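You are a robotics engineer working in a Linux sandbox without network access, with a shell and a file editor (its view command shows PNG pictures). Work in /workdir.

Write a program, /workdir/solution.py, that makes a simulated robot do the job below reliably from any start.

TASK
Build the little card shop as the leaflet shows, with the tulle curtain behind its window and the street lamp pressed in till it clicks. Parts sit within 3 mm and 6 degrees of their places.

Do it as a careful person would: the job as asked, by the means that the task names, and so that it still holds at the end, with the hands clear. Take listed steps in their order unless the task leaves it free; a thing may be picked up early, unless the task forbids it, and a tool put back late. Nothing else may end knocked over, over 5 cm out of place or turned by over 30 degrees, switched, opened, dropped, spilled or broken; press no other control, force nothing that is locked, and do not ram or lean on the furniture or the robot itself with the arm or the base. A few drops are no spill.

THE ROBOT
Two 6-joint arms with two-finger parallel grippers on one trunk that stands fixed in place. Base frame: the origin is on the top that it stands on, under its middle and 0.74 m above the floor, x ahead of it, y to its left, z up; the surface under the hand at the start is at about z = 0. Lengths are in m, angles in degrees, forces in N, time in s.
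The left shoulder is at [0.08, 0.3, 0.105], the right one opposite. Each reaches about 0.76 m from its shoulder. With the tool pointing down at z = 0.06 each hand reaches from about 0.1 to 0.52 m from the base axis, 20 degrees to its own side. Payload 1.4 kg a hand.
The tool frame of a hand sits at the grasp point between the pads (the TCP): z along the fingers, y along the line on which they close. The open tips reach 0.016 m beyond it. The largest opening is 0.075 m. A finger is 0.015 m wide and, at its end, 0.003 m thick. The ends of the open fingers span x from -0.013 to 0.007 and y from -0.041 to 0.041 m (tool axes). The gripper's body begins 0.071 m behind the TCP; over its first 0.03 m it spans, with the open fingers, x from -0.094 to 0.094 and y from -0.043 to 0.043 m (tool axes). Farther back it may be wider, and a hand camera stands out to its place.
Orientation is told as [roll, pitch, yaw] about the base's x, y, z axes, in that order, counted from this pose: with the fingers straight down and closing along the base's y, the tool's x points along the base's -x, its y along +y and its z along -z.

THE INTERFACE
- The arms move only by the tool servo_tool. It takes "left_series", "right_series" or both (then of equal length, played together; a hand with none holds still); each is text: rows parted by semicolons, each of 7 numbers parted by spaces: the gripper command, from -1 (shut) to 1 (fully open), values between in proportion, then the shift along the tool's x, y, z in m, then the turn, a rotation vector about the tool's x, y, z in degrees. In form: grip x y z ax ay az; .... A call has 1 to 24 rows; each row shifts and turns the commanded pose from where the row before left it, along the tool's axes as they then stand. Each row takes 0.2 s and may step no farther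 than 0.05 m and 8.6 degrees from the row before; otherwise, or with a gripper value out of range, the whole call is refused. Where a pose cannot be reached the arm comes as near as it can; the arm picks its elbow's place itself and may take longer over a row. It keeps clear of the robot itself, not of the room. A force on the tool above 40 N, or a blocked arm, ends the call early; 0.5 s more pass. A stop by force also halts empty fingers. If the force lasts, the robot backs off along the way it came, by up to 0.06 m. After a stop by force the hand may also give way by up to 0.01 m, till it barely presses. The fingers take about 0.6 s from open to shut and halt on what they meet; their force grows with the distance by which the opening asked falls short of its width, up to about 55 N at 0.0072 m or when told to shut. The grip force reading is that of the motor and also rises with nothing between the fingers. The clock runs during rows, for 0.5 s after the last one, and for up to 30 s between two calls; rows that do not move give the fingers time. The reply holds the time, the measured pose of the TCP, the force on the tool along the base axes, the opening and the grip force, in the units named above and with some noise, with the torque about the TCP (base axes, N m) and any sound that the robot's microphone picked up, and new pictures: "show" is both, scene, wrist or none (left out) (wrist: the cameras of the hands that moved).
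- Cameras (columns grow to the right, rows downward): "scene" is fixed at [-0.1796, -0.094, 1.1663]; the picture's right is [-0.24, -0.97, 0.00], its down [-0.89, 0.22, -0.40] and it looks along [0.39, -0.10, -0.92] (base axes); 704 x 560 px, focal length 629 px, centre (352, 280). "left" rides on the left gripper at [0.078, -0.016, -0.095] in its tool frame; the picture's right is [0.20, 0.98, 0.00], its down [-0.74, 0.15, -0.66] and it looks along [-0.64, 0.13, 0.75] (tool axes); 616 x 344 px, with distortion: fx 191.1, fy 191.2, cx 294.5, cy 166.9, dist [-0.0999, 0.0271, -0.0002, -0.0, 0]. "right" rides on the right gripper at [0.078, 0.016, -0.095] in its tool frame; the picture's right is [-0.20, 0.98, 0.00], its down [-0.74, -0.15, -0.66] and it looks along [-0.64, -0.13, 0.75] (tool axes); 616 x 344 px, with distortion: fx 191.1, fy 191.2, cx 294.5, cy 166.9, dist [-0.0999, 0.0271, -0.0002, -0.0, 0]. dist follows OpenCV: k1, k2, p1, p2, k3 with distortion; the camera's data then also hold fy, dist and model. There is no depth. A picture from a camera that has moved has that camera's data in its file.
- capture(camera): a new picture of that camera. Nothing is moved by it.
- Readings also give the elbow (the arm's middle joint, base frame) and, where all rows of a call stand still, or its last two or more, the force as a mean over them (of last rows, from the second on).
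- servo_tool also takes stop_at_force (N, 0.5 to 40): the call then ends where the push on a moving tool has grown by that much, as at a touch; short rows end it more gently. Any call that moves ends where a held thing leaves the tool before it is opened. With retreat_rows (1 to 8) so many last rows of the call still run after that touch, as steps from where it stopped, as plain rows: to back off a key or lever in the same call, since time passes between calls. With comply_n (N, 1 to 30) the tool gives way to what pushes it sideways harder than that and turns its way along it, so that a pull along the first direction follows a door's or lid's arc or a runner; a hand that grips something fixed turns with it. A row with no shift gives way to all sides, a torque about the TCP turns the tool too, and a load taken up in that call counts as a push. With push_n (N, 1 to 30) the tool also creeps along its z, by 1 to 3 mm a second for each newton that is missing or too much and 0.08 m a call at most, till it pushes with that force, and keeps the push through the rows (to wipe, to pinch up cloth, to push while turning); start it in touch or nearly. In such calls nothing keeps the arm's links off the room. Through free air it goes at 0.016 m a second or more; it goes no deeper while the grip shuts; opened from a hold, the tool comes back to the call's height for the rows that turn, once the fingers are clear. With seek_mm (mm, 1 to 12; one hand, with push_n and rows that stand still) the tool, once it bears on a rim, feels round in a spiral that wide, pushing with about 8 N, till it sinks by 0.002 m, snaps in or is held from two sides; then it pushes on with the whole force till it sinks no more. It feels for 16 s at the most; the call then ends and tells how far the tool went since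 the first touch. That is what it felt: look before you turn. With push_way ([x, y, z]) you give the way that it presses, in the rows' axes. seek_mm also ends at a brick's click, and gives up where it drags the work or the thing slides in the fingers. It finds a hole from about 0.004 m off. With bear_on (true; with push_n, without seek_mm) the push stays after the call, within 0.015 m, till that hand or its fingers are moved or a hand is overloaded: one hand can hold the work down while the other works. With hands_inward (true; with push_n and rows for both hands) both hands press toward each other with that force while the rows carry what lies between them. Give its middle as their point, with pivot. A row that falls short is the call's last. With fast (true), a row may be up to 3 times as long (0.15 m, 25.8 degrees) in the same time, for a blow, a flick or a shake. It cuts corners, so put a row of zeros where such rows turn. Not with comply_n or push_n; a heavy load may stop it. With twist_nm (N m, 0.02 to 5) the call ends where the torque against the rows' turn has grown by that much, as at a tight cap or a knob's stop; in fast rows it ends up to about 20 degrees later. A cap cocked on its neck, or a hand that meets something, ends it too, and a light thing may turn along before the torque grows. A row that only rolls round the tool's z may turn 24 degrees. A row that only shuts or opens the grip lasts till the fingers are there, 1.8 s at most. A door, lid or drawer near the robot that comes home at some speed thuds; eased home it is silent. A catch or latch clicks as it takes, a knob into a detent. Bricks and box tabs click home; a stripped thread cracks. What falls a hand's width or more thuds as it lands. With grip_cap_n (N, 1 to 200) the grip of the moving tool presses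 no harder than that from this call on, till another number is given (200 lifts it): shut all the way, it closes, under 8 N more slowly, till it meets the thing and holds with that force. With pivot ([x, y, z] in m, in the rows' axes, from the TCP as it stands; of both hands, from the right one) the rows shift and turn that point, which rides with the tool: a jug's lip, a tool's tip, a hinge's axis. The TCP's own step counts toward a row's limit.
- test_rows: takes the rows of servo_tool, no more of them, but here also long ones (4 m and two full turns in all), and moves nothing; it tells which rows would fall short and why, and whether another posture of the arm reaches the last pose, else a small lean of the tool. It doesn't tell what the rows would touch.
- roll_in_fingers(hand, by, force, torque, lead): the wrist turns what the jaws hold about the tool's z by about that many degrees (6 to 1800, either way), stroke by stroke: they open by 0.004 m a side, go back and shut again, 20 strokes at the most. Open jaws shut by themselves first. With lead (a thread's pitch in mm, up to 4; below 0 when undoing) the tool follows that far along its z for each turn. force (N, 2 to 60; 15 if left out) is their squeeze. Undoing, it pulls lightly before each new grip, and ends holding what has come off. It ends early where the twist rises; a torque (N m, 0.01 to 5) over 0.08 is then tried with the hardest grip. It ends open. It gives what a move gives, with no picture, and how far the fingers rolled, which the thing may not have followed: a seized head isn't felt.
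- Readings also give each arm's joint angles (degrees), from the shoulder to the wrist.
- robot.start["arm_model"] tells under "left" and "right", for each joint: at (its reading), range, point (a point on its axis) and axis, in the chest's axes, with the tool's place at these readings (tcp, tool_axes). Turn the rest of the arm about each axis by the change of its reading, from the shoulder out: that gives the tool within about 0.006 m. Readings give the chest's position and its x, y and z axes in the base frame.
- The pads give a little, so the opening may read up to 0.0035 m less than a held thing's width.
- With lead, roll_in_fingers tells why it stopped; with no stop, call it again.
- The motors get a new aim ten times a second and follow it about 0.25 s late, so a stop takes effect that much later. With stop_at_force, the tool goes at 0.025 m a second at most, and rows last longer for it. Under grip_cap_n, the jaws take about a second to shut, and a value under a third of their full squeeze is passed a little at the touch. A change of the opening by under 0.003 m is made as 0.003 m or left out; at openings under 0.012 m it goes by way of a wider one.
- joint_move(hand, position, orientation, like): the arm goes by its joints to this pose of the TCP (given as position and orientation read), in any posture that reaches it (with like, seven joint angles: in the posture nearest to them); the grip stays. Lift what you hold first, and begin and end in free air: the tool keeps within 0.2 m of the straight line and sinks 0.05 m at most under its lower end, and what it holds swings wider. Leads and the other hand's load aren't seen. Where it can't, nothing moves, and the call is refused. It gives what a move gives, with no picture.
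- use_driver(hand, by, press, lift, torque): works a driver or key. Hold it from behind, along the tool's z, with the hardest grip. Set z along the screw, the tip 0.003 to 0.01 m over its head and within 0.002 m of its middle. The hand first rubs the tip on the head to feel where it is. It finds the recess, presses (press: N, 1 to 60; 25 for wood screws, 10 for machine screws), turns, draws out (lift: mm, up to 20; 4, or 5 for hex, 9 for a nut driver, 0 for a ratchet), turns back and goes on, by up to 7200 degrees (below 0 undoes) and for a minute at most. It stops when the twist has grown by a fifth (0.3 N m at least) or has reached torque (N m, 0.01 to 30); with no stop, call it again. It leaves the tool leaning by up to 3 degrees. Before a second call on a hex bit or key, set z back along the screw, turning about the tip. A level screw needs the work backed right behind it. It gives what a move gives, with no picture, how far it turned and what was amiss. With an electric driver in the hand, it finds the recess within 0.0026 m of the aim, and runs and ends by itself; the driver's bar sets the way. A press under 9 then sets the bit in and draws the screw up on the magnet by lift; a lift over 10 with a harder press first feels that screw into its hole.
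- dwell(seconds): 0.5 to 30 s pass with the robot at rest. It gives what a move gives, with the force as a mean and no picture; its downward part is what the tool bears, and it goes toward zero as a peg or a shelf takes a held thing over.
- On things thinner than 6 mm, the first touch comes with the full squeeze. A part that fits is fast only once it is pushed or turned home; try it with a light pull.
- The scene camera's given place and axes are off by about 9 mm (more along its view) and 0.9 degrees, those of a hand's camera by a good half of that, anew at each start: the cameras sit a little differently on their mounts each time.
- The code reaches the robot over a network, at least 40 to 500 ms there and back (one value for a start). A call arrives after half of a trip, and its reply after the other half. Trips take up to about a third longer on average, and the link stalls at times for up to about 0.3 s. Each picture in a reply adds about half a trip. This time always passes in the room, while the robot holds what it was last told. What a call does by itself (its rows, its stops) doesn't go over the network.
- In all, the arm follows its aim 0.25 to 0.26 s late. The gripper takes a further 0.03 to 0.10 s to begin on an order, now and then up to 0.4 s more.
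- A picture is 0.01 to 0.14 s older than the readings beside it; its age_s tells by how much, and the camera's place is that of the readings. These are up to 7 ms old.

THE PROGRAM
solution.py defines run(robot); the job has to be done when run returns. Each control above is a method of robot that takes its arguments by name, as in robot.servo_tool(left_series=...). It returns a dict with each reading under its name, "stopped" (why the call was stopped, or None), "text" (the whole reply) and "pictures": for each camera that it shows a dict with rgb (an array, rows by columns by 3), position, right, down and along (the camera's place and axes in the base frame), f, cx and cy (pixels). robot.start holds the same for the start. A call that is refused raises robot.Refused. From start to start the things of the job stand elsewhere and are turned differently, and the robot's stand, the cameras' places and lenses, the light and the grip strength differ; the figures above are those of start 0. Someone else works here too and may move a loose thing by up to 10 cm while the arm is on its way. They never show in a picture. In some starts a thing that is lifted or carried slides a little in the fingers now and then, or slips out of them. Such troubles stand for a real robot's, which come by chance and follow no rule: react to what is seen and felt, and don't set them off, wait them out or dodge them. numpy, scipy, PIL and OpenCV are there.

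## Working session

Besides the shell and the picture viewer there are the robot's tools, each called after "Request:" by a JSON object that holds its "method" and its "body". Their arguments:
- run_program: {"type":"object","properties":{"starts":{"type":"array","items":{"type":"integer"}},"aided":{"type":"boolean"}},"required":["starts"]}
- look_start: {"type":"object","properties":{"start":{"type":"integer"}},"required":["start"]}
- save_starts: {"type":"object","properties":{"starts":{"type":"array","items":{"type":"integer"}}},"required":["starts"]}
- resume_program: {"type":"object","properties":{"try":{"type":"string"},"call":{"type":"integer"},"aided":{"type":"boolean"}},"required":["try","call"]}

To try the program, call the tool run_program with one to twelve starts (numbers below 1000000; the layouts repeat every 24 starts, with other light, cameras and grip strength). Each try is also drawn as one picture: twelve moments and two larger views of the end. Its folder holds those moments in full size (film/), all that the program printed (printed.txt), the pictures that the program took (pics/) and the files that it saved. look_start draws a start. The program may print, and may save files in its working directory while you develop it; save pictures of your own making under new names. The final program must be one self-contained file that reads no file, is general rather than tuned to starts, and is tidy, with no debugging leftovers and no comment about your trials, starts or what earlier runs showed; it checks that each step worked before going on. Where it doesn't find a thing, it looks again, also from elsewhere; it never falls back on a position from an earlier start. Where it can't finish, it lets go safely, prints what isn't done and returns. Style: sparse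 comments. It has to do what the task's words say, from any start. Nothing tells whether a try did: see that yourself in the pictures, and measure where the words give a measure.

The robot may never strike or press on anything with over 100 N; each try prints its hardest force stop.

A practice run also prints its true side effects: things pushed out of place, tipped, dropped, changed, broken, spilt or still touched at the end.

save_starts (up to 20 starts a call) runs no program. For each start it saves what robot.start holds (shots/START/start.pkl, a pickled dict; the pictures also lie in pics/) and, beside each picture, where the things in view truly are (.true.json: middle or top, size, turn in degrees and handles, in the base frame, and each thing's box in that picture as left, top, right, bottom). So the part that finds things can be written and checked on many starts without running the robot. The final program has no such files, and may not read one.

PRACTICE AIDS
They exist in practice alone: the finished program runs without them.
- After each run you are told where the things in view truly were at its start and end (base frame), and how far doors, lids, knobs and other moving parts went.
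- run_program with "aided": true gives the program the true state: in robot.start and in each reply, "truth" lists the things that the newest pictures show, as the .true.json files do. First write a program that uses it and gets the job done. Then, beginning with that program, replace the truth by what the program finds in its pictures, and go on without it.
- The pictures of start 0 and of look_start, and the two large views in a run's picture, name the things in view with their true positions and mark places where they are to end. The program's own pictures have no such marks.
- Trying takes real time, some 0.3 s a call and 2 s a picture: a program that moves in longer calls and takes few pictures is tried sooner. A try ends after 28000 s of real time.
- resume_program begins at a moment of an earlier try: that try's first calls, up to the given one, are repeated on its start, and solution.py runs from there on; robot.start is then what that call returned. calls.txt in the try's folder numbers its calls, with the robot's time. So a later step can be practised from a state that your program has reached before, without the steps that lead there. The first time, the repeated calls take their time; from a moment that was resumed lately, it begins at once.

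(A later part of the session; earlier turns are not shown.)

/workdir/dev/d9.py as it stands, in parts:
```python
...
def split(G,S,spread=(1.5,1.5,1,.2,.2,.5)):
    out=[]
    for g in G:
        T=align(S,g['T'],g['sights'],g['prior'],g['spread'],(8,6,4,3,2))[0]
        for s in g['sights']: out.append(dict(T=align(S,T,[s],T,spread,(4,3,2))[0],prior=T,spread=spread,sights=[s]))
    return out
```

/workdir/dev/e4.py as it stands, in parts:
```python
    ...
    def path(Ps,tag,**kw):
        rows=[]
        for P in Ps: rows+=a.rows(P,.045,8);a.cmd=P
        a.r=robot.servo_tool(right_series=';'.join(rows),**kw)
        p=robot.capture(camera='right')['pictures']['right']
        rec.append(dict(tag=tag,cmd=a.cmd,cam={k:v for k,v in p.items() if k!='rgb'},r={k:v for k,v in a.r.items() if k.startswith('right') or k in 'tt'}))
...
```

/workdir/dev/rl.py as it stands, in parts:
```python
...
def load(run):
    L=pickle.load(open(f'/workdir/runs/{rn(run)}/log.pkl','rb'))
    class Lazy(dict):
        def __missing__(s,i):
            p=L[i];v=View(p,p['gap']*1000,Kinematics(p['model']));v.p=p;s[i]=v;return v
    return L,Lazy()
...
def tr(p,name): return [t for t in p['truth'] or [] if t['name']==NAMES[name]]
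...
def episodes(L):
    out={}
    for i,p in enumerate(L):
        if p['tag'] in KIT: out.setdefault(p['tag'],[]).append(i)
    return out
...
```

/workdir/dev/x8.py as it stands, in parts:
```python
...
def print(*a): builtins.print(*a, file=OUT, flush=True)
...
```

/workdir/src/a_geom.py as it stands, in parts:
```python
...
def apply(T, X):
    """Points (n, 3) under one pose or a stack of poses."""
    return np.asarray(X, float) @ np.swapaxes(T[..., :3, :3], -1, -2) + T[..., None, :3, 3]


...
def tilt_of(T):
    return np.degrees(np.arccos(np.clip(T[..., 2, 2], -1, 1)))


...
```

```bash
cd /workdir && cat src/b_shape.py; cat > /tmp/e2.py <<'E'
import sys; sys.path.insert(0,'/workdir/dev')
from rl import *
# true slide: true centre in the hand, against the pose at the grasp
for run in sys.argv[1:]:
    L,V=load(run);out=[]
    for name,idx in episodes(L).items():
        held=[i for i in idx if L[i]['things'][name][1] is not None]
        if not held: continue
        loc=L[held[min(1,len(held)-1)]]['things'][name][1];H={'left pot':32,'right pot':32}.get(name,SH[name].high[2]);E=[]
        for i in held[:6]:
            t=tr(L[i],name);T=V[i].hand@loc
            if not t: E.append('  ?');continue
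            t=min(t,key=lambda t:np.linalg.norm(np.array(t['centre'])*1000-T[:3,3]))
            E.append('%4.0f/%2.0f'%(t['centre'][2]*1000-apply(T,[(0,0,H/2)])[0,2],t['tilt']-tilt_of(T)))
        if len(E)>3 and any(abs(float(e.split('/')[0]))>2 or abs(float(e.split('/')[1]))>2 for e in E[1:4] if '/' in e): print(run,'%-10s'%name,held[0],*E)
        V.clear()
E
python /tmp/e2.py 21_0 21_1 21_7 22_1 22_3 22_5 22_7 22_8 22_9 22_10 22_11
```

```text
# ---------------------------------------------------------------- shapes

def box(x0, x1, y0, y1, z0, z1):
    return np.array([oblong(x0, x1, y0, y1, z) for z in (z0, z1)])


def oblong(x0, x1, y0, y1, z):
    return np.array([(x0, y0, z), (x1, y0, z), (x1, y1, z), (x0, y1, z)], float)


def circle(r, z, x=0., y=0., sides=24):
    a = np.arange(sides) * 2 * np.pi / sides
    return np.stack([x + r * np.cos(a), y + r * np.sin(a), z + 0 * a], -1)


def lathe(*profile):
    return np.array([circle(r, z) for r, z in profile])


def upright(outline, y):
    return np.array([(x, y, z) for x, z in outline], float)


def panel(outline, thickness=3.):
    return np.array([upright(outline, y) for y in (thickness / 2, -thickness / 2)])


class Shape:
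    """Solids lofted through convex rings, and marks (closed outlines) on their faces."""

    def __init__(self, lofts, marks=(), step=1.5):
        edges, self.pieces, self.lofts, self.marks = [], [], lofts, marks
        for rings in lofts:
            beside = np.roll(rings, -1, 1)
            sides = unit(np.cross(beside[1:] - rings[:-1], rings[1:] - beside[:-1]))
            axis = unit(np.cross(rings[0] - rings[0].mean(0), beside[0] - rings[0]).sum(0))
            cap = np.tile(axis, (1, rings.shape[1], 1))
            faces = np.concatenate([-cap, sides, cap])
            edges.append(np.concatenate([rings, beside, faces[:-1], faces[1:]], -1))
            edges.append(np.concatenate([rings[:-1], rings[1:], np.roll(sides, 1, 1), sides], -1))
            for low, high, n in zip(rings, rings[1:], sides):
                if (high[0] - low[0]) @ axis > .01:
                    n, corners = np.vstack([n, -axis, axis]), np.vstack([low, high])
                    middle = corners.mean(0)
                    self.pieces.append((n, (corners @ n.T).max(0), middle,
                                        np.linalg.norm(corners - middle, axis=1).max()))
        for outline, normal in marks:
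            n = np.tile(normal, (len(outline), 1))
            edges.append(np.hstack([outline, np.roll(outline, -1, 0), n, n]))
        marked = sum(len(outline) for outline, _ in marks)
        a, b, n1, n2 = np.split(np.vstack([e.reshape(-1, 12) for e in edges]), 4, 1)
        sharp = ((n1 * n2).sum(1) < .8) | (np.arange(len(a)) >= len(a) - marked)
        length = np.linalg.norm(b - a, axis=1)
        count = np.ceil(length / step).astype(int)
        k = np.repeat(np.arange(len(a)), count)
        t = np.concatenate([(np.arange(c) + .5) / max(c, 1) for c in count])
        self.points = a[k] + (b - a)[k] * t[:, None]
        self.along = (b - a)[k] / count[k, None]
        self.normals, self.sharp = np.stack([n1[k], n2[k]]), sharp[k]
        self.corners = np.vstack([rings.reshape(-1, 3) for rings in lofts])
        self.low, self.high = self.corners.min(0), self.corners.max(0)
        solid = np.vstack([self.corners, self.points[k < len(a) - marked]])
        self.hull = solid[np.unique(np.round(solid / 4), axis=0, return_index=True)[1]]

    def hides(self, eye, X, grow):
        """Which of the sight lines from the eye to X pass through the shape."""
        ray = X - eye
        length = np.linalg.norm(ray, axis=1)
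        ray, hidden = ray / length[:, None], np.zeros(len(X), bool)
        for n, d, middle, radius in self.pieces:
            ahead = np.clip(ray @ (middle - eye), 0, length)
            k = np.flatnonzero(np.linalg.norm(eye + ray * ahead[:, None] - middle, axis=1)
                               < radius + 2 * abs(grow))
            rate = ray[k] @ n.T + 1e-12
            t = (d + grow - n @ eye) / rate
            enter = np.where(rate < 0, t, 0).max(1)
            hidden[k] |= enter < np.minimum(np.where(rate > 0, t, 1e9).min(1), length[k])
        return hidden

    def distance(self, X, limit=30.):
        out = np.full(X.shape[:-1], limit)
        near = ((X > self.low - limit) & (X < self.high + limit)).all(-1)
        if near.any():
            X = X[near].T
            out[near] = np.min([(n @ X - d[:, None]).max(0) for n, d, _, _ in self.pieces], 0)
        return np.minimum(out, limit)


def joined(placed):
    """One shape from (shape, pose) pairs."""
    if len(placed) == 1:
        return placed[0][0]
    return Shape([apply(T, rings) for shape, T in placed for rings in shape.lofts],
                 [(apply(T, outline), T[:3, :3] @ n) for shape, T in placed for outline, n in shape.marks], step=3)


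def separation(shape, poses, obstacles):
    """Least distance between a shape at each of the poses and the (shape, pose) obstacles."""
    out = np.full(len(poses), 30.)
    for other, T in obstacles:
        local = inv(T) @ poses
        corners = apply(local, shape.corners)
        k = ((corners.max(1) > other.low - 30) & (corners.min(1) < other.high + 30)).all(1)
        if k.any():
            out[k] = np.min([out[k], other.distance(apply(local[k], shape.hull)).min(1),
                             shape.distance(apply(inv(local[k]), other.hull)).min(1)], 0)
    return out
21_0 rear wall  66   -1/-0   -3/ 1   -3/ 0   -3/ 0   -3/ 1   -3/ 0
21_0 left wall  75   -0/-0   -0/-0   -1/-1   -6/ 1   -6/ 1   -5/ 1
21_0 right pot  120    0/ 1   -1/ 1   -0/-1   -3/-0   -2/ 0   -2/ 1
22_3 lamp       129   -1/-0   -1/ 1   -2/ 3   -1/ 5   -2/ 2   -1/ 4
22_3 roof       147   -2/-0   -3/-0   -0/ 0   -1/-0   -0/-0
22_7 roof       139   -1/-0   -1/ 0   -4/ 3   -5/-2   -4/-2
22_8 lamp       129   -0/-0   -0/-1   -1/ 3   -1/ 5   -1/ 5   -2/ 6
22_11 front wall 104   -1/-0   -9/ 6  -10/ 0   -9/-3  -10/-3   -7/-2
```

```bash
cd /workdir && wc -l src/*.py dev/*.py && cat src/a_geom.py src/b_shape.py src/c_parts.py
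```

```text
   161 src/a_geom.py
   109 src/b_shape.py
   157 src/c_parts.py
   159 src/d_view.py
   142 src/e_board.py
    60 src/e_search.py
    28 src/f_calib.py
   172 src/g_arm.py
    46 src/h_plan.py
   242 src/i_bench.py
   245 src/j_build.py
    62 dev/base0.py
   115 dev/cam0.py
    32 dev/d9.py
    26 dev/e1.py
    52 dev/e2.py
    25 dev/e3.py
    31 dev/e4.py
    47 dev/e5.py
    91 dev/hook.py
    45 dev/lib.py
     5 dev/resume.py
    52 dev/rl.py
    11 dev/sheet.py
    41 dev/x1.py
    62 dev/x2.py
    21 dev/x3.py
    45 dev/x4.py
    11 dev/x5.py
    46 dev/x6.py
    19 dev/x7.py
    61 dev/x8.py
  2421 total
"""Builds the little card shop with the right arm and its hand camera.

Lengths are in mm and angles in degrees; poses are 4x4 matrices.
"""
import functools
import itertools
import math

import cv2
import numpy as np
from scipy.optimize import least_squares
from scipy.spatial import cKDTree
from scipy.spatial.transform import Rotation


# ---------------------------------------------------------------- poses

def shift(x=0., y=0., z=0.):
    x, y, z = np.broadcast_arrays(x, y, z)
    T = np.tile(np.eye(4), x.shape + (1, 1))
    T[..., :3, 3] = np.stack([x, y, z], -1)
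    return T


def turn(axis, angle):
    a = np.radians(angle)
    i, j = {'x': (1, 2), 'y': (2, 0), 'z': (0, 1)}[axis]
    T = np.tile(np.eye(4), np.shape(a) + (1, 1))
    T[..., i, i] = T[..., j, j] = np.cos(a)
    T[..., j, i], T[..., i, j] = np.sin(a), -np.sin(a)
    return T


def frame(v):
    """Pose from a shift and a rotation vector."""
    v = np.asarray(v, float)
    T = shift(v[..., 0], v[..., 1], v[..., 2])
    R = Rotation.from_rotvec(v[..., 3:].reshape(-1, 3), degrees=True).as_matrix()
    T[..., :3, :3] = R.reshape(v.shape[:-1] + (3, 3))
    return T


def vector(T):
    w = Rotation.from_matrix(T[..., :3, :3].reshape(-1, 3, 3)).as_rotvec(degrees=True)
    return np.concatenate([T[..., :3, 3], w.reshape(T.shape[:-2] + (3,))], -1)


def inv(T):
    U = T.copy()
    U[..., :3, :3] = np.swapaxes(T[..., :3, :3], -1, -2)
    U[..., :3, 3] = -(U[..., :3, :3] @ T[..., :3, 3:])[..., 0]
    return U


def apply(T, X):
    """Points (n, 3) under one pose or a stack of poses."""
    return np.asarray(X, float) @ np.swapaxes(T[..., :3, :3], -1, -2) + T[..., None, :3, 3]


def unit(v):
    return v / (np.linalg.norm(v, axis=-1, keepdims=True) + 1e-12)


def wrap(angle):
    return (angle + 180) % 360 - 180


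def yaw_of(T):
    return np.degrees(np.arctan2(T[..., 1, 0], T[..., 0, 0]))


def tilt_of(T):
    return np.degrees(np.arccos(np.clip(T[..., 2, 2], -1, 1)))


def level(T, z):
    return shift(T[0, 3], T[1, 3], z) @ turn('z', yaw_of(T))


def grid(*axes):
    return np.stack(np.meshgrid(*axes, indexing='ij'), -1).reshape(-1, len(axes)).astype(float)


def span(reach, step):
    n = round(reach / step)
    return np.arange(-n, n + 1) * step


# ---------------------------------------------------------------- the arm

DOWN = turn('y', 180)
BASE = np.array([60., -300., 0.])
WRIST_TO_TCP = shift(44, 0, 166.3)
LOWEST = np.array([-148, -88, 27, -88, 2, -118.])
HIGHEST = np.array([173, 118, 175, 88, 178, 118.])
MOUNT = np.array([[-.20277, -.73895, -.64252, 76.71], [.97923, -.15286, -.13323, 16.4],
                  [.00023, -.65619, .7546, -93.86], [0, 0, 0, 1]])
MOUNT = frame(vector(MOUNT))


class Kinematics:
    """The arm as its motors read it or, given a calibration, as it truly stands.

    A calibration holds six joint offsets, the camera's shift and turn on its mount,
    and the height and lean of the arm's stand.
    """

    def __init__(self, calibration=None):
        self.values = x = np.zeros(15) if calibration is None else calibration
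        self.give = 0 if calibration is None else np.array([0, .35, 0, -.48, -.35, 0])
        self.mount = MOUNT @ frame(x[6:12])
        self.stand = shift(*BASE) @ shift(230) @ frame([0, 0, *x[12:], 0]) @ shift(-230)

    def error(self, q):
        lean = q - 90 * np.eye(6)[4]
        lean[..., 3] = q[..., 1:4].sum(-1) - 180
        return self.values[:6] + self.give * np.sin(np.radians(lean))

    def links(self, q):
        """Frames of the shoulder, elbow, forearm end and TCP."""
        q = np.asarray(q, float)
        q = np.moveaxis(q + self.error(q), -1, 0)
        shoulder = self.stand @ turn('z', q[0]) @ shift(20, 0, 105) @ turn('y', q[1])
        elbow = shoulder @ shift(0, 0, 264) @ turn('y', q[2] - 90)
        forearm = elbow @ shift(245, 0, 60) @ turn('y', q[3] - 90)
        wrist = forearm @ shift(0, 0, -74) @ turn('x', 90 - q[4]) @ turn('z', -q[5]) @ DOWN
        return shoulder, elbow, forearm, wrist @ WRIST_TO_TCP

    def pose(self, q):
        return self.links(q)[-1]

    def joints(self, T):
        """Motor angles for poses of the TCP, NaN where out of reach."""
        W = inv(self.stand) @ T @ inv(WRIST_TO_TCP)
        x, y, z = np.moveaxis(W[..., :3, 3], -1, 0)
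        swing = np.degrees(np.arctan2(y, x))
        M = turn('z', -swing) @ W @ DOWN
        pitch = np.arctan2(M[..., 0, 2], M[..., 2, 2])
        out, up = np.hypot(x, y) - 20 + 74 * np.sin(pitch), z - 105 + 74 * np.cos(pitch)
        a, b = 264, math.hypot(245, 60)
        cos = (out ** 2 + up ** 2 - a * a - b * b) / (2 * a * b)
        bend = np.arccos(np.where(np.abs(cos) < 1.01, cos.clip(-1, 1), np.nan))
        q2 = np.degrees(np.arctan2(out, up) - np.arctan2(b * np.sin(bend), a + b * np.cos(bend)))
        q3 = np.degrees(bend + math.atan2(60, 245))
        q = np.stack([swing, q2, q3, np.degrees(pitch) + 180 - q2 - q3,
                      90 + np.degrees(np.arcsin(np.clip(M[..., 1, 2], -1, 1))),
                      -np.degrees(np.arctan2(M[..., 1, 0], M[..., 1, 1]))], -1)
        return q - self.error(q - self.values[:6])

    def room(self, q):
        """Degrees left to the nearest joint limit."""
        low = LOWEST + np.maximum(-self.values[:6] - 2, 0)
        high = HIGHEST - np.maximum(self.values[:6] - 2, 0)
        return np.nan_to_num(np.minimum(q - low, high - q).min(-1), nan=-99)

    def jacobian(self, q, point):
        """Motion, in its own axes, of a frame fixed to the tool, per degree of each joint."""
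        return vector(inv(self.pose(q) @ point) @ self.pose(q + .01 * np.eye(6)) @ point).T / .01


MOTORS = Kinematics()


# ---------------------------------------------------------------- shapes

def box(x0, x1, y0, y1, z0, z1):
    return np.array([oblong(x0, x1, y0, y1, z) for z in (z0, z1)])


def oblong(x0, x1, y0, y1, z):
    return np.array([(x0, y0, z), (x1, y0, z), (x1, y1, z), (x0, y1, z)], float)


def circle(r, z, x=0., y=0., sides=24):
    a = np.arange(sides) * 2 * np.pi / sides
    return np.stack([x + r * np.cos(a), y + r * np.sin(a), z + 0 * a], -1)


def lathe(*profile):
    return np.array([circle(r, z) for r, z in profile])


def upright(outline, y):
    return np.array([(x, y, z) for x, z in outline], float)


def panel(outline, thickness=3.):
    return np.array([upright(outline, y) for y in (thickness / 2, -thickness / 2)])


class Shape:
    """Solids lofted through convex rings, and marks (closed outlines) on their faces."""

    def __init__(self, lofts, marks=(), step=1.5):
        edges, self.pieces, self.lofts, self.marks = [], [], lofts, marks
        for rings in lofts:
            beside = np.roll(rings, -1, 1)
            sides = unit(np.cross(beside[1:] - rings[:-1], rings[1:] - beside[:-1]))
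            axis = unit(np.cross(rings[0] - rings[0].mean(0), beside[0] - rings[0]).sum(0))
            cap = np.tile(axis, (1, rings.shape[1], 1))
            faces = np.concatenate([-cap, sides, cap])
            edges.append(np.concatenate([rings, beside, faces[:-1], faces[1:]], -1))
            edges.append(np.concatenate([rings[:-1], rings[1:], np.roll(sides, 1, 1), sides], -1))
            for low, high, n in zip(rings, rings[1:], sides):
                if (high[0] - low[0]) @ axis > .01:
                    n, corners = np.vstack([n, -axis, axis]), np.vstack([low, high])
                    middle = corners.mean(0)
                    self.pieces.append((n, (corners @ n.T).max(0), middle,
                                        np.linalg.norm(corners - middle, axis=1).max()))
        for outline, normal in marks:
            n = np.tile(normal, (len(outline), 1))
            edges.append(np.hstack([outline, np.roll(outline, -1, 0), n, n]))
        marked = sum(len(outline) for outline, _ in marks)
        a, b, n1, n2 = np.split(np.vstack([e.reshape(-1, 12) for e in edges]), 4, 1)
        sharp = ((n1 * n2).sum(1) < .8) | (np.arange(len(a)) >= len(a) - marked)
        length = np.linalg.norm(b - a, axis=1)
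        count = np.ceil(length / step).astype(int)
        k = np.repeat(np.arange(len(a)), count)
        t = np.concatenate([(np.arange(c) + .5) / max(c, 1) for c in count])
        self.points = a[k] + (b - a)[k] * t[:, None]
        self.along = (b - a)[k] / count[k, None]
        self.normals, self.sharp = np.stack([n1[k], n2[k]]), sharp[k]
        self.corners = np.vstack([rings.reshape(-1, 3) for rings in lofts])
        self.low, self.high = self.corners.min(0), self.corners.max(0)
        solid = np.vstack([self.corners, self.points[k < len(a) - marked]])
        self.hull = solid[np.unique(np.round(solid / 4), axis=0, return_index=True)[1]]

    def hides(self, eye, X, grow):
        """Which of the sight lines from the eye to X pass through the shape."""
        ray = X - eye
        length = np.linalg.norm(ray, axis=1)
        ray, hidden = ray / length[:, None], np.zeros(len(X), bool)
        for n, d, middle, radius in self.pieces:
            ahead = np.clip(ray @ (middle - eye), 0, length)
            k = np.flatnonzero(np.linalg.norm(eye + ray * ahead[:, None] - middle, axis=1)
                               < radius + 2 * abs(grow))
            rate = ray[k] @ n.T + 1e-12
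            t = (d + grow - n @ eye) / rate
            enter = np.where(rate < 0, t, 0).max(1)
            hidden[k] |= enter < np.minimum(np.where(rate > 0, t, 1e9).min(1), length[k])
        return hidden

    def distance(self, X, limit=30.):
        out = np.full(X.shape[:-1], limit)
        near = ((X > self.low - limit) & (X < self.high + limit)).all(-1)
        if near.any():
            X = X[near].T
            out[near] = np.min([(n @ X - d[:, None]).max(0) for n, d, _, _ in self.pieces], 0)
        return np.minimum(out, limit)


def joined(placed):
    """One shape from (shape, pose) pairs."""
    if len(placed) == 1:
        return placed[0][0]
    return Shape([apply(T, rings) for shape, T in placed for rings in shape.lofts],
                 [(apply(T, outline), T[:3, :3] @ n) for shape, T in placed for outline, n in shape.marks], step=3)


def separation(shape, poses, obstacles):
    """Least distance between a shape at each of the poses and the (shape, pose) obstacles."""
    out = np.full(len(poses), 30.)
    for other, T in obstacles:
        local = inv(T) @ poses
        corners = apply(local, shape.corners)
        k = ((corners.max(1) > other.low - 30) & (corners.min(1) < other.high + 30)).all(1)
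        if k.any():
            out[k] = np.min([out[k], other.distance(apply(local[k], shape.hull)).min(1),
                             shape.distance(apply(inv(local[k]), other.hull)).min(1)], 0)
    return out


# ---------------------------------------------------------------- the kit

FLOOR, POST_TOP, RAIL_TOP, RACK_FLOOR, RIDGE = 16., 101., 18., 6., 46.
UP = (0, 0, 1)
POSTS = list(itertools.product((-72, 72), (-22, 62)))
SOCKETS = [oblong(-53.5, -14.5, 23.5, 44.5, FLOOR), oblong(-7.5, 59.5, -10, -6, FLOOR),
           oblong(-58.5, -17.5, -41, -37, FLOOR), circle(11.5, FLOOR, 26, 14),
           circle(10.5, FLOOR, 6, -58), circle(10.5, FLOOR, 46, -58), circle(9.5, FLOOR, -80, -60)]


def rectangle(x0, x1, z0, z1):
    return [(x0, z0), (x1, z0), (x1, z1), (x0, z1)]


def arch(radius, centre, x=0.):
    a = np.linspace(0, np.pi, 13)
    return [(x - radius, 0), (x + radius, 0), *zip(x + radius * np.cos(a), centre + radius * np.sin(a))]


def card(width, height, *openings):
    return Shape([panel(rectangle(-width / 2, width / 2, 0, height))],
                 [(upright(m, side * 1.5), (0, side, 0)) for m in openings for side in (1, -1)], step=2)


PLINTH = Shape([box(-100, 100, -80, 80, 0, FLOOR)]
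               + [box(x - 7, x + 7, y - 7, y + 7, FLOOR, POST_TOP) for x, y in POSTS],
               [(outline, UP) for outline in SOCKETS], step=3)
RACK = Shape([box(-88, 88, -130, 130, 0, RACK_FLOOR)]
             + [box(-80, 80, y - 8, y + 8, RACK_FLOOR, RAIL_TOP) for y in span(112, 56)], step=4)
REAR_WALL, SIDE_WALL, SIGN = card(137, 84), card(77, 84), card(56, 36)
FRONT_WALL = card(137, 84, arch(16, 45, -38), rectangle(-4, 56, 14, 68))
CURTAIN = card(66, 78, rectangle(-28, 28, 14, 69))
GATE = Shape([panel(arch(20, 48))])
COUNTER = Shape([box(-19, 19, -10, 10, 0, 34)])
CHIMNEY = Shape([box(-9, 9, -9, 9, 0, 34)])
DRESS_FORM = Shape([lathe((11, 0), (11, 7), (2.5, 10), (2.5, 19.5), (13, 19.5), (11.3, 30), (7.2, 42),
                          (9.7, 54), (9.5, 60.6), (2.5, 64), (2.5, 70))])
LAMP = Shape([lathe((9, 0), (9, 12), (3.8, 16.7), (3.8, 55.3), (6.6, 55.3), (7.4, 68.3), (8.7, 68.3), (.3, 76))])
POT = Shape([lathe((10, 0), (10, 14), (11.7, 18), (11.7, 23), (9.7, 28))])
ROOF = Shape([np.array([oblong(-85, 85, -55, 55, 0), oblong(-85, 85, -55, 55, 6),
                        oblong(-56, 56, -18, 18, 30)]), box(-52, 52, -15, 15, 30, RIDGE)],
             [(oblong(-44.5, 12.5, -2, 2, RIDGE), UP), (oblong(25.5, 44.5, -9.5, 9.5, RIDGE), UP)], step=2)

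# What the hand keeps out of: the leaflets, the scene camera's pole and the arm's own foot.
ROOM = Shape([np.array([oblong(480, 700, -1000, 500, 0), oblong(640, 700, -1000, 500, 280)]),
              box(-60, 55, -55, 55, 0, 500)], step=20)
ARM_FOOT = Shape([lathe((50, 0), (50, 150)) + BASE, box(-40, 40, -102, 102, 0, 8) + BASE], step=8)
CAMERA = Shape([box(-10, 100, -5, 38, -140, -85)], step=8)


@functools.cache
def hand_shape(gap):
    """The fingers at an opening and the gripper's body, in the tool's frame."""
    sections = [(-70, -92, 23), (-60, -84, 23), (-48, -68, 23), (-25, -41, 12.5), (-11, -26, 7.5), (15, -7, 3)]
    fingers = [np.array([oblong(back, 6, *sorted([side * gap / 2, side * (gap / 2 + thick)]), z)
                         for z, back, thick in sections]) for side in (1, -1)]
    return Shape(fingers + [box(-96, 6, -44, 44, -101, -69), box(-80, -10, -35, 35, -200, -101)], step=3)


# Shade, redness and blueness (logarithms, against the bare table), then the spread of each.
RED, BRICK = (-1.2, 1, .25, .5, .3, .2), (-1.05, .42, -.25, .3, .15, .25)
SLATE, BLACK = (-.85, .1, .1, .2, .07, .07), (-1.45, .08, .03, .45, .12, .15)
IRON, GLOW = (-1.6, -.03, 0, .5, .1, .15), (-.15, .02, -.35, .3, .08, .15)
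CLAY, ROSE = (-1.05, .5, -.45, .3, .15, .35), (-1.05, .4, .26, .6, .22, .13)
GREY, PALE = (-.5, -.01, .19, .35, .05, .05), (0, -.05, .16, .2, .05, .05)
PINK, GREEN = (-.47, .2, .11, .2, .12, .07), (-.43, -.1, -.03, .2, .12, .07)
WOOD, HOLE = (-.35, .15, -.2, .25, .07, .13), (-1.7, .1, .2, .6, .17, .1)


def dots(colour, xs, ys, zs):
    return [(point, colour) for point in grid(xs, ys, zs)]


PAINT = {
    PLINTH: dots(PALE, [-40, -15, 26, 75], [-68], [FLOOR]),
    RACK: dots(WOOD, [-80, 80], [-84, -28, 28, 84], [RACK_FLOOR]),
    REAR_WALL: dots(PINK, [-55, -20, 20, 55], [0], [54]),
    SIDE_WALL: dots(GREEN, [-20, 20], [0], [54]),
    COUNTER: dots(RED, [-15, 0, 15], [0], [10, 32]),
    CHIMNEY: dots(BRICK, [0], [0], [6, 16]) + dots(SLATE, [0], [0], [33]),
    DRESS_FORM: dots(BLACK, [0], [0], [4, 25, 42, 56]),
    LAMP: dots(IRON, [0], [0], [6, 25, 42]) + dots(GLOW, [0], [0], [61]),
    POT: dots(CLAY, [0], [0], [4, 14]) + dots(ROSE, [0], [0], [28]),
    ROOF: (dots(GREY, [-45, -30, 0, 18], [-9, 9], [RIDGE]) + dots(HOLE, [35], [0], [RIDGE])
           + dots(PALE, [-70, 0, 70], [-40, 40], [15])),
}


class Thing:
    """Something that rests on the table, on another thing or in the hand; turns: its symmetry."""

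    def __init__(self, name, shape, turns=1):
        self.name, self.shape, self.turns, self.round = name, shape, turns, turns > 4
        self.base = self.local = None

    @property
    def pose(self):
        return self.local if self.base is None else self.base.pose @ self.local

    def put(self, pose, base=None):
        self.base, self.local = base, pose if base is None else inv(base.pose) @ pose


class Site:
    """A place for a part: where it enters its host, and how far it goes in."""

    def __init__(self, host, mouth, depth, yaw=0):
        self.host, self.mouth, self.depth, self.yaw = host, mouth, depth, yaw
        self.local = shift(*mouth) @ shift(z=-depth) @ turn('z', yaw)

    @property
    def pose(self):
        return self.local if self.host is None else self.host.pose @ self.local

    def turned(self, angle):
        return Site(self.host, self.mouth, self.depth, self.yaw + angle)


class Part(Thing):
    """A piece of the kit; holds: the (x, z) at which it may be gripped, best first."""

    def __init__(self, name, shape, turns, home, holds, slot=None):
        super().__init__(name, shape, turns)
        self.home, self.holds, self.slot = home, np.array(holds), slot


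def kit(plinth, rack):
    """The parts in the leaflet's order."""
    def floor(x, y):
        return Site(plinth, (x, y, FLOOR), 8)

    def grooves(x, y, yaw=0):
        return Site(plinth, (x, y, POST_TOP), POST_TOP - FLOOR, yaw)

    def slot(x, y):
        return Site(rack, (x, y, RAIL_TOP), RAIL_TOP - RACK_FLOOR)
    roof = Part('roof', ROOF, 1, Site(plinth, (0, 20, POST_TOP), 6), grid([0, 15, -15], [47]))
    side = grid([0, 10, -10], [70, 77])
    front = [(-17, 76), (0, 80), (-17, 67), (-17, 58), (-32, 76), (20, 80)]
    return [
        Part('counter', COUNTER, 2, floor(-34, 34), grid([0, 7], [31, 36])),
        Part('dress form', DRESS_FORM, 24, floor(26, 14), [(0, 54)]),
        Part('curtain', CURTAIN, 2, floor(26, -8), grid([18, -18], [77]), slot(40, -112)),
        Part('rear wall', REAR_WALL, 2, grooves(0, 62), grid([0, 20, -20], [66, 76, 56]), slot(0, 112)),
        Part('left wall', SIDE_WALL, 2, grooves(-72, 20, 90), side, slot(-40, 0)),
        Part('right wall', SIDE_WALL, 2, grooves(72, 20, 90), side, slot(40, -56)),
        Part('gate', GATE, 2, floor(-38, -39), [(0, 60)], slot(-50, -112)),
        Part('front wall', FRONT_WALL, 1, grooves(0, -22), front, slot(0, 56)),
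        Part('left pot', POT, 24, floor(6, -58), [(0, 27)]),
        Part('right pot', POT, 24, floor(46, -58), [(0, 27)]),
        Part('lamp', LAMP, 24, floor(-80, -60), [(0, 63)]),
        roof,
        Part('chimney', CHIMNEY, 4, Site(roof, (35, 0, RIDGE), 8), grid([0], [28, 33])),
        Part('sign', SIGN, 2, Site(roof, (-16, 0, RIDGE), 8), grid([0, 10, -10], [31, 34]), slot(-45, -56)),
    ]
```

```bash
cd /workdir && cat src/j_build.py
```

```text
# ---------------------------------------------------------------- building

FEEL = [(0, 0), (0, 0), (1.6, 0), (-1.6, 0), (0, 1.4), (0, -1.4), (3.2, 0), (-3.2, 0),
        (1.6, 1.4), (-1.6, -1.4), (-1.6, 1.4), (1.6, -1.4), (4.8, 0), (-4.8, 0)]
CARDS = CURTAIN, GATE, SIGN


class Builder(Bench):
    """Picks parts up and sets them in; site is where the part in the hand is to go."""

    def take(self, part, grasp):
        """Notes how a part lies in the fingers that have just closed on it, and how it shows there."""
        arm, racked = self.arm, part.base is self.rack
        off = vector(inv(arm.pose) @ part.pose @ grasp)
        self.load, self.grip = part, arm.gap
        part.base, part.local = arm, frame(off * [1, 0, 1, 0, 1, 0]) @ inv(grasp)
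        view, lean = arm.look(), 1 if part.round else .15
        self.shown, _ = fit(part.shape, part.local, [(view, view.hand, self.screens(view, part))],
                            (span(3, .5), span(1, .5), 0, 0, 0, 0), (2, .6, .15, lean + .3, lean, .3),
                            about=shift(*grasp[:3, 3]) @ inv(frame([0, 0, 0, *vector(part.local)[3:]])))
        if not racked:
            part.local = self.shown

    def check_load(self, views):
        """Follows the part in the hand where it has slid or turned between the pads."""
        part, sights = self.load, [(view, view.hand, self.screens(view, self.load)) for view in views]
        slides = grid(span(6, .75), 0, np.arange(-3, 9, .75), 0, span(7, 1), 0)
        scores = score_poses(part.shape, self.shown, frame(slides) @ self.shown, sights)
        still = scores[(np.abs(slides) < .1).all(1)][0]
        scores -= .012 * np.linalg.norm(slides, axis=1)
        self.slide = still, scores.max(), slides[scores.argmax()][[0, 2, 4]]
        if scores.max() > still + .08:
            slid = frame(slides[scores.argmax()]) @ self.shown
            slid, _ = align(part.shape, slid, sights, slid, (.5, .1, .5, .1, .5, .1), (2, 1.5), inv(slid))
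            part.local, self.shown = slid @ inv(self.shown) @ part.local, slid

    def spot(self, part, views, reach):
        """Renews the pose of a part that is about to be picked up."""
        thing = part.base or part
        if not self.locate(thing, views, reach if thing is part else 1.5, reach if thing is part else 0):
            self.astray = thing
            raise Trouble(f'the {thing.name} is not where it was')

    def pick(self, part, grasp):
        arm, breadth = self.arm, width(part, grasp)
        arm.opening = breadth + 20
        over = shift(z=part.shape.high[2] - grasp[2, 3] + 26)
        self.travel(self.way_down(over @ part.pose @ grasp, part.pose[:3, 3])[0])
        views = [arm.look()]
        self.spot(part, views, 9)
        arm.go(self.way_down(over @ part.pose @ grasp, part.pose[:3, 3]))
        views.append(arm.look())
        self.spot(part, views, 4.5)
        hand = part.pose @ grasp
        arm.go(arm.model.joints(straight(arm.pose, arm.model.pose(self.joints(hand, hand[:3, 3])))), stop_at_force=15)
        arm.ease()
        arm.fingers(0)
        if abs(arm.gap + 1 - breadth) > 1.5 + breadth / 6:
            raise Trouble('the fingers did not close on it')
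        self.take(part, grasp)
        arm.go(arm.model.joints(straight(arm.pose, shift(z=16) @ arm.pose, 4)))
        self.rise()
        self.check_load([arm.look()])

    def carry_to(self, pose):
        """Joint angles that bring the part in the hand to a pose."""
        return self.joints(pose @ inv(self.load.local), pose[:3, 3])

    def sight(self):
        """Renews the poses of the part in the hand and of what it goes into."""
        view, host = self.arm.look(), self.site.host
        self.check_load([view])
        if host is self.plinth:
            seen = self.load.shape is ROOF or self.track_plinth(view)
        else:
            seen = host is None or self.locate(host, [view], 1.5, 0)
        if not seen:
            self.astray = host.base or host
            raise Trouble(f'the {host.name} is not where it was')

    def line_up(self):
        """Brings the part in the hand to just over its mouth."""
        def way(height):
            over = self.site.pose @ shift(z=self.site.depth + height)
            return self.way_down(over @ inv(self.load.local), over[:3, 3])
        self.travel(way(15)[0])
        self.sight()
        self.arm.go(way(8))
        self.sight()

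    def landing(self, mouth):
        """Where the shoulder alone would set the load down.

        Gives the other joints' errors there, the same in mm, the shoulder's turn, and its turn per mm.
        """
        model, q, part = self.arm.model, self.arm.q.copy(), self.load
        J = model.jacobian(q, part.local)
        for _ in range(3):
            miss = vector(inv(mouth) @ model.pose(q) @ part.local)
            q[1] -= miss[2] / J[2, 1]
        used = [0, 1, 3] if part.round else [0, 1, 3, 5]
        rows = [0, 1, 2, 5][:len(used)]
        error = np.zeros(6)
        error[used] = np.linalg.solve(J[rows][:, used], miss[rows])
        error[1] = 0
        lever = np.hypot(J[0], J[1]) + np.abs(np.radians(J[5])) * part.shape.high[0]
        return error, np.abs(error) * lever, q[1] - self.arm.q[1], -1 / J[2, 1]

    def take_aim(self, mouth):
        for within in np.linspace(.3, .6, 8):
            error, size, *_ = self.landing(mouth)
            if size.max() < within:
                break
            self.arm.nudge(-error * (size >= within))

    def offset(self):
        """Where the part in the hand is against its seat."""
        return (inv(self.site.pose) @ self.load.pose)[:3, 3]

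    def lower(self, height, **options):
        """Moves the part in the hand straight to a height above its seat."""
        x, y, now = self.offset()
        heights = np.linspace(now, height, int(abs(now - height) / 5) + 3)[1:]
        self.arm.go([self.carry_to(self.site.pose @ shift(x, y, h)) for h in heights], free=False, **options)

    def enter(self):
        """Lowers the part into its mouth, feeling round for it where it is not met at once."""
        arm, site = self.arm, self.site
        enough = 4.3 if self.load.shape in (ROOF, LAMP) else 5.2 if site.depth < 10 else 6.3
        across = np.degrees(np.arctan2(-self.load.local[1, 0], self.load.local[1, 1]))
        for n, (x, y, _) in enumerate(apply(turn('z', across), np.c_[FEEL, np.zeros(len(FEEL))])):
            arm.ease()
            mouth = site.pose @ shift(x, y, site.depth)
            arm.go(self.carry_to(mouth) - [0, 4 * self.landing(mouth)[3], 0, 0, 0, 0])
            arm.ease()
            if n % 3 == 0:
                self.sight()
                mouth = site.pose @ shift(x, y, site.depth)
            self.take_aim(mouth)
            *_, drop, per_mm = self.landing(mouth)
            arm.dip(drop + 4 * per_mm)
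            self.lower(site.depth - 10)
            if self.offset()[2] < site.depth - enough:
                return
            self.lower(site.depth + 4)
        self.astray = site.host
        raise Trouble('it would not go in')

    def push_home(self):
        if self.site.depth > 10:
            self.lower(-3, stop_at_force=18)
        for force in (8, 14, 20, 26, 32) if self.load.shape is LAMP else (6,):
            self.arm.press(self.load.local, force)
            if any(word in self.arm.reply['text'] for word in ('snap', 'click')):
                break

    def steady(self, part, side):
        """Stands a tall card up in its loose slot, with the fingers round its top edge.

        Swung right over, its foot goes to the slot's other side (1: the rear). Swung back, it
        then rests almost upright on that side's rim.
        """
        arm, slot = self.arm, part.home.pose @ shift(z=part.home.depth)
        arm.fingers(8)
        hand = inv(slot) @ arm.pose
        height = part.shape.high[2] - part.home.depth - 9
        hand[2, 3] += height - apply(hand, [(0, 0, 15)])[0, 2]

        def stroke(y, repeats):
            for _ in range(repeats):
                now = inv(slot) @ arm.pose
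                if (y - now[1, 3]) * np.sign(y) > .4:
                    goal = slot @ shift(y=y - hand[1, 3]) @ hand
                    poses = straight(arm.pose, goal, 2)
                    arm.go([self.joints(T, T[:3, 3]) for T in poses], free=False)
        arm.go(self.joints(slot @ hand, slot[:3, 3]), free=False)
        play = .75 + (arm.gap - 3) / 2
        stroke(-side * (play + height * .2 + .5), 2)
        stroke(side * (play - 1), 1)
        stroke(side * (play + height * .025), 3)
        arm.fingers(18)

    def release(self):
        part = self.load
        self.arm.ease()
        self.arm.ease()
        self.arm.fingers(8 if part.shape in CARDS else self.grip + 10)
        self.load, part.base, part.local = None, self.site.host, self.site.local

    def set_in(self):
        part = self.load
        self.line_up()
        self.enter()
        self.push_home()
        self.release()
        if part.shape in (CURTAIN, GATE):
            self.steady(part, 1 if part.shape is CURTAIN else -1)
        self.rise()

    def preview(self, grasp):
        """Looks at the plinth from where the hand will bring the roof, which then hides it."""
        over = self.site.pose @ shift(z=30)
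        self.travel(self.way_down(over @ grasp, over[:3, 3])[0])
        if not self.track_plinth(self.arm.look()):
            self.astray = self.plinth
            raise Trouble('the plinth is not where it was')

    def fetch(self, part):
        ways = rank_grasps(self.arm.model, self.obstacles(part), part, part.pose, part.home)
        if not ways:
            raise Trouble('no grasp will do')
        self.cost, grasp, self.site = ways[0]
        if part.shape is ROOF:
            self.preview(grasp)
        self.pick(part, grasp)

    def recover(self):
        """Gets the hand clear after trouble, and looks for what has gone astray."""
        arm, part = self.arm, self.load
        arm.ease()
        if part and arm.gap < self.grip / 2:
            part.put(level(part.pose, 0))
            self.load, self.astray = None, part
        if not self.load and arm.opening == 0:
            arm.fingers(arm.gap + 10)
        self.rise()
        if self.astray:
            self.find(self.astray.base or self.astray)

    def install(self, part):
        self.astray = None
        for attempt in range(4):
            try:
                if attempt:
                    self.recover()
                self.astray = None
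                if not self.load:
                    self.fetch(part)
                self.set_in()
                return
            except Trouble as trouble:
                print(f'{part.name}: {trouble}')
        raise Trouble(f'the {part.name} could not be set in')
```

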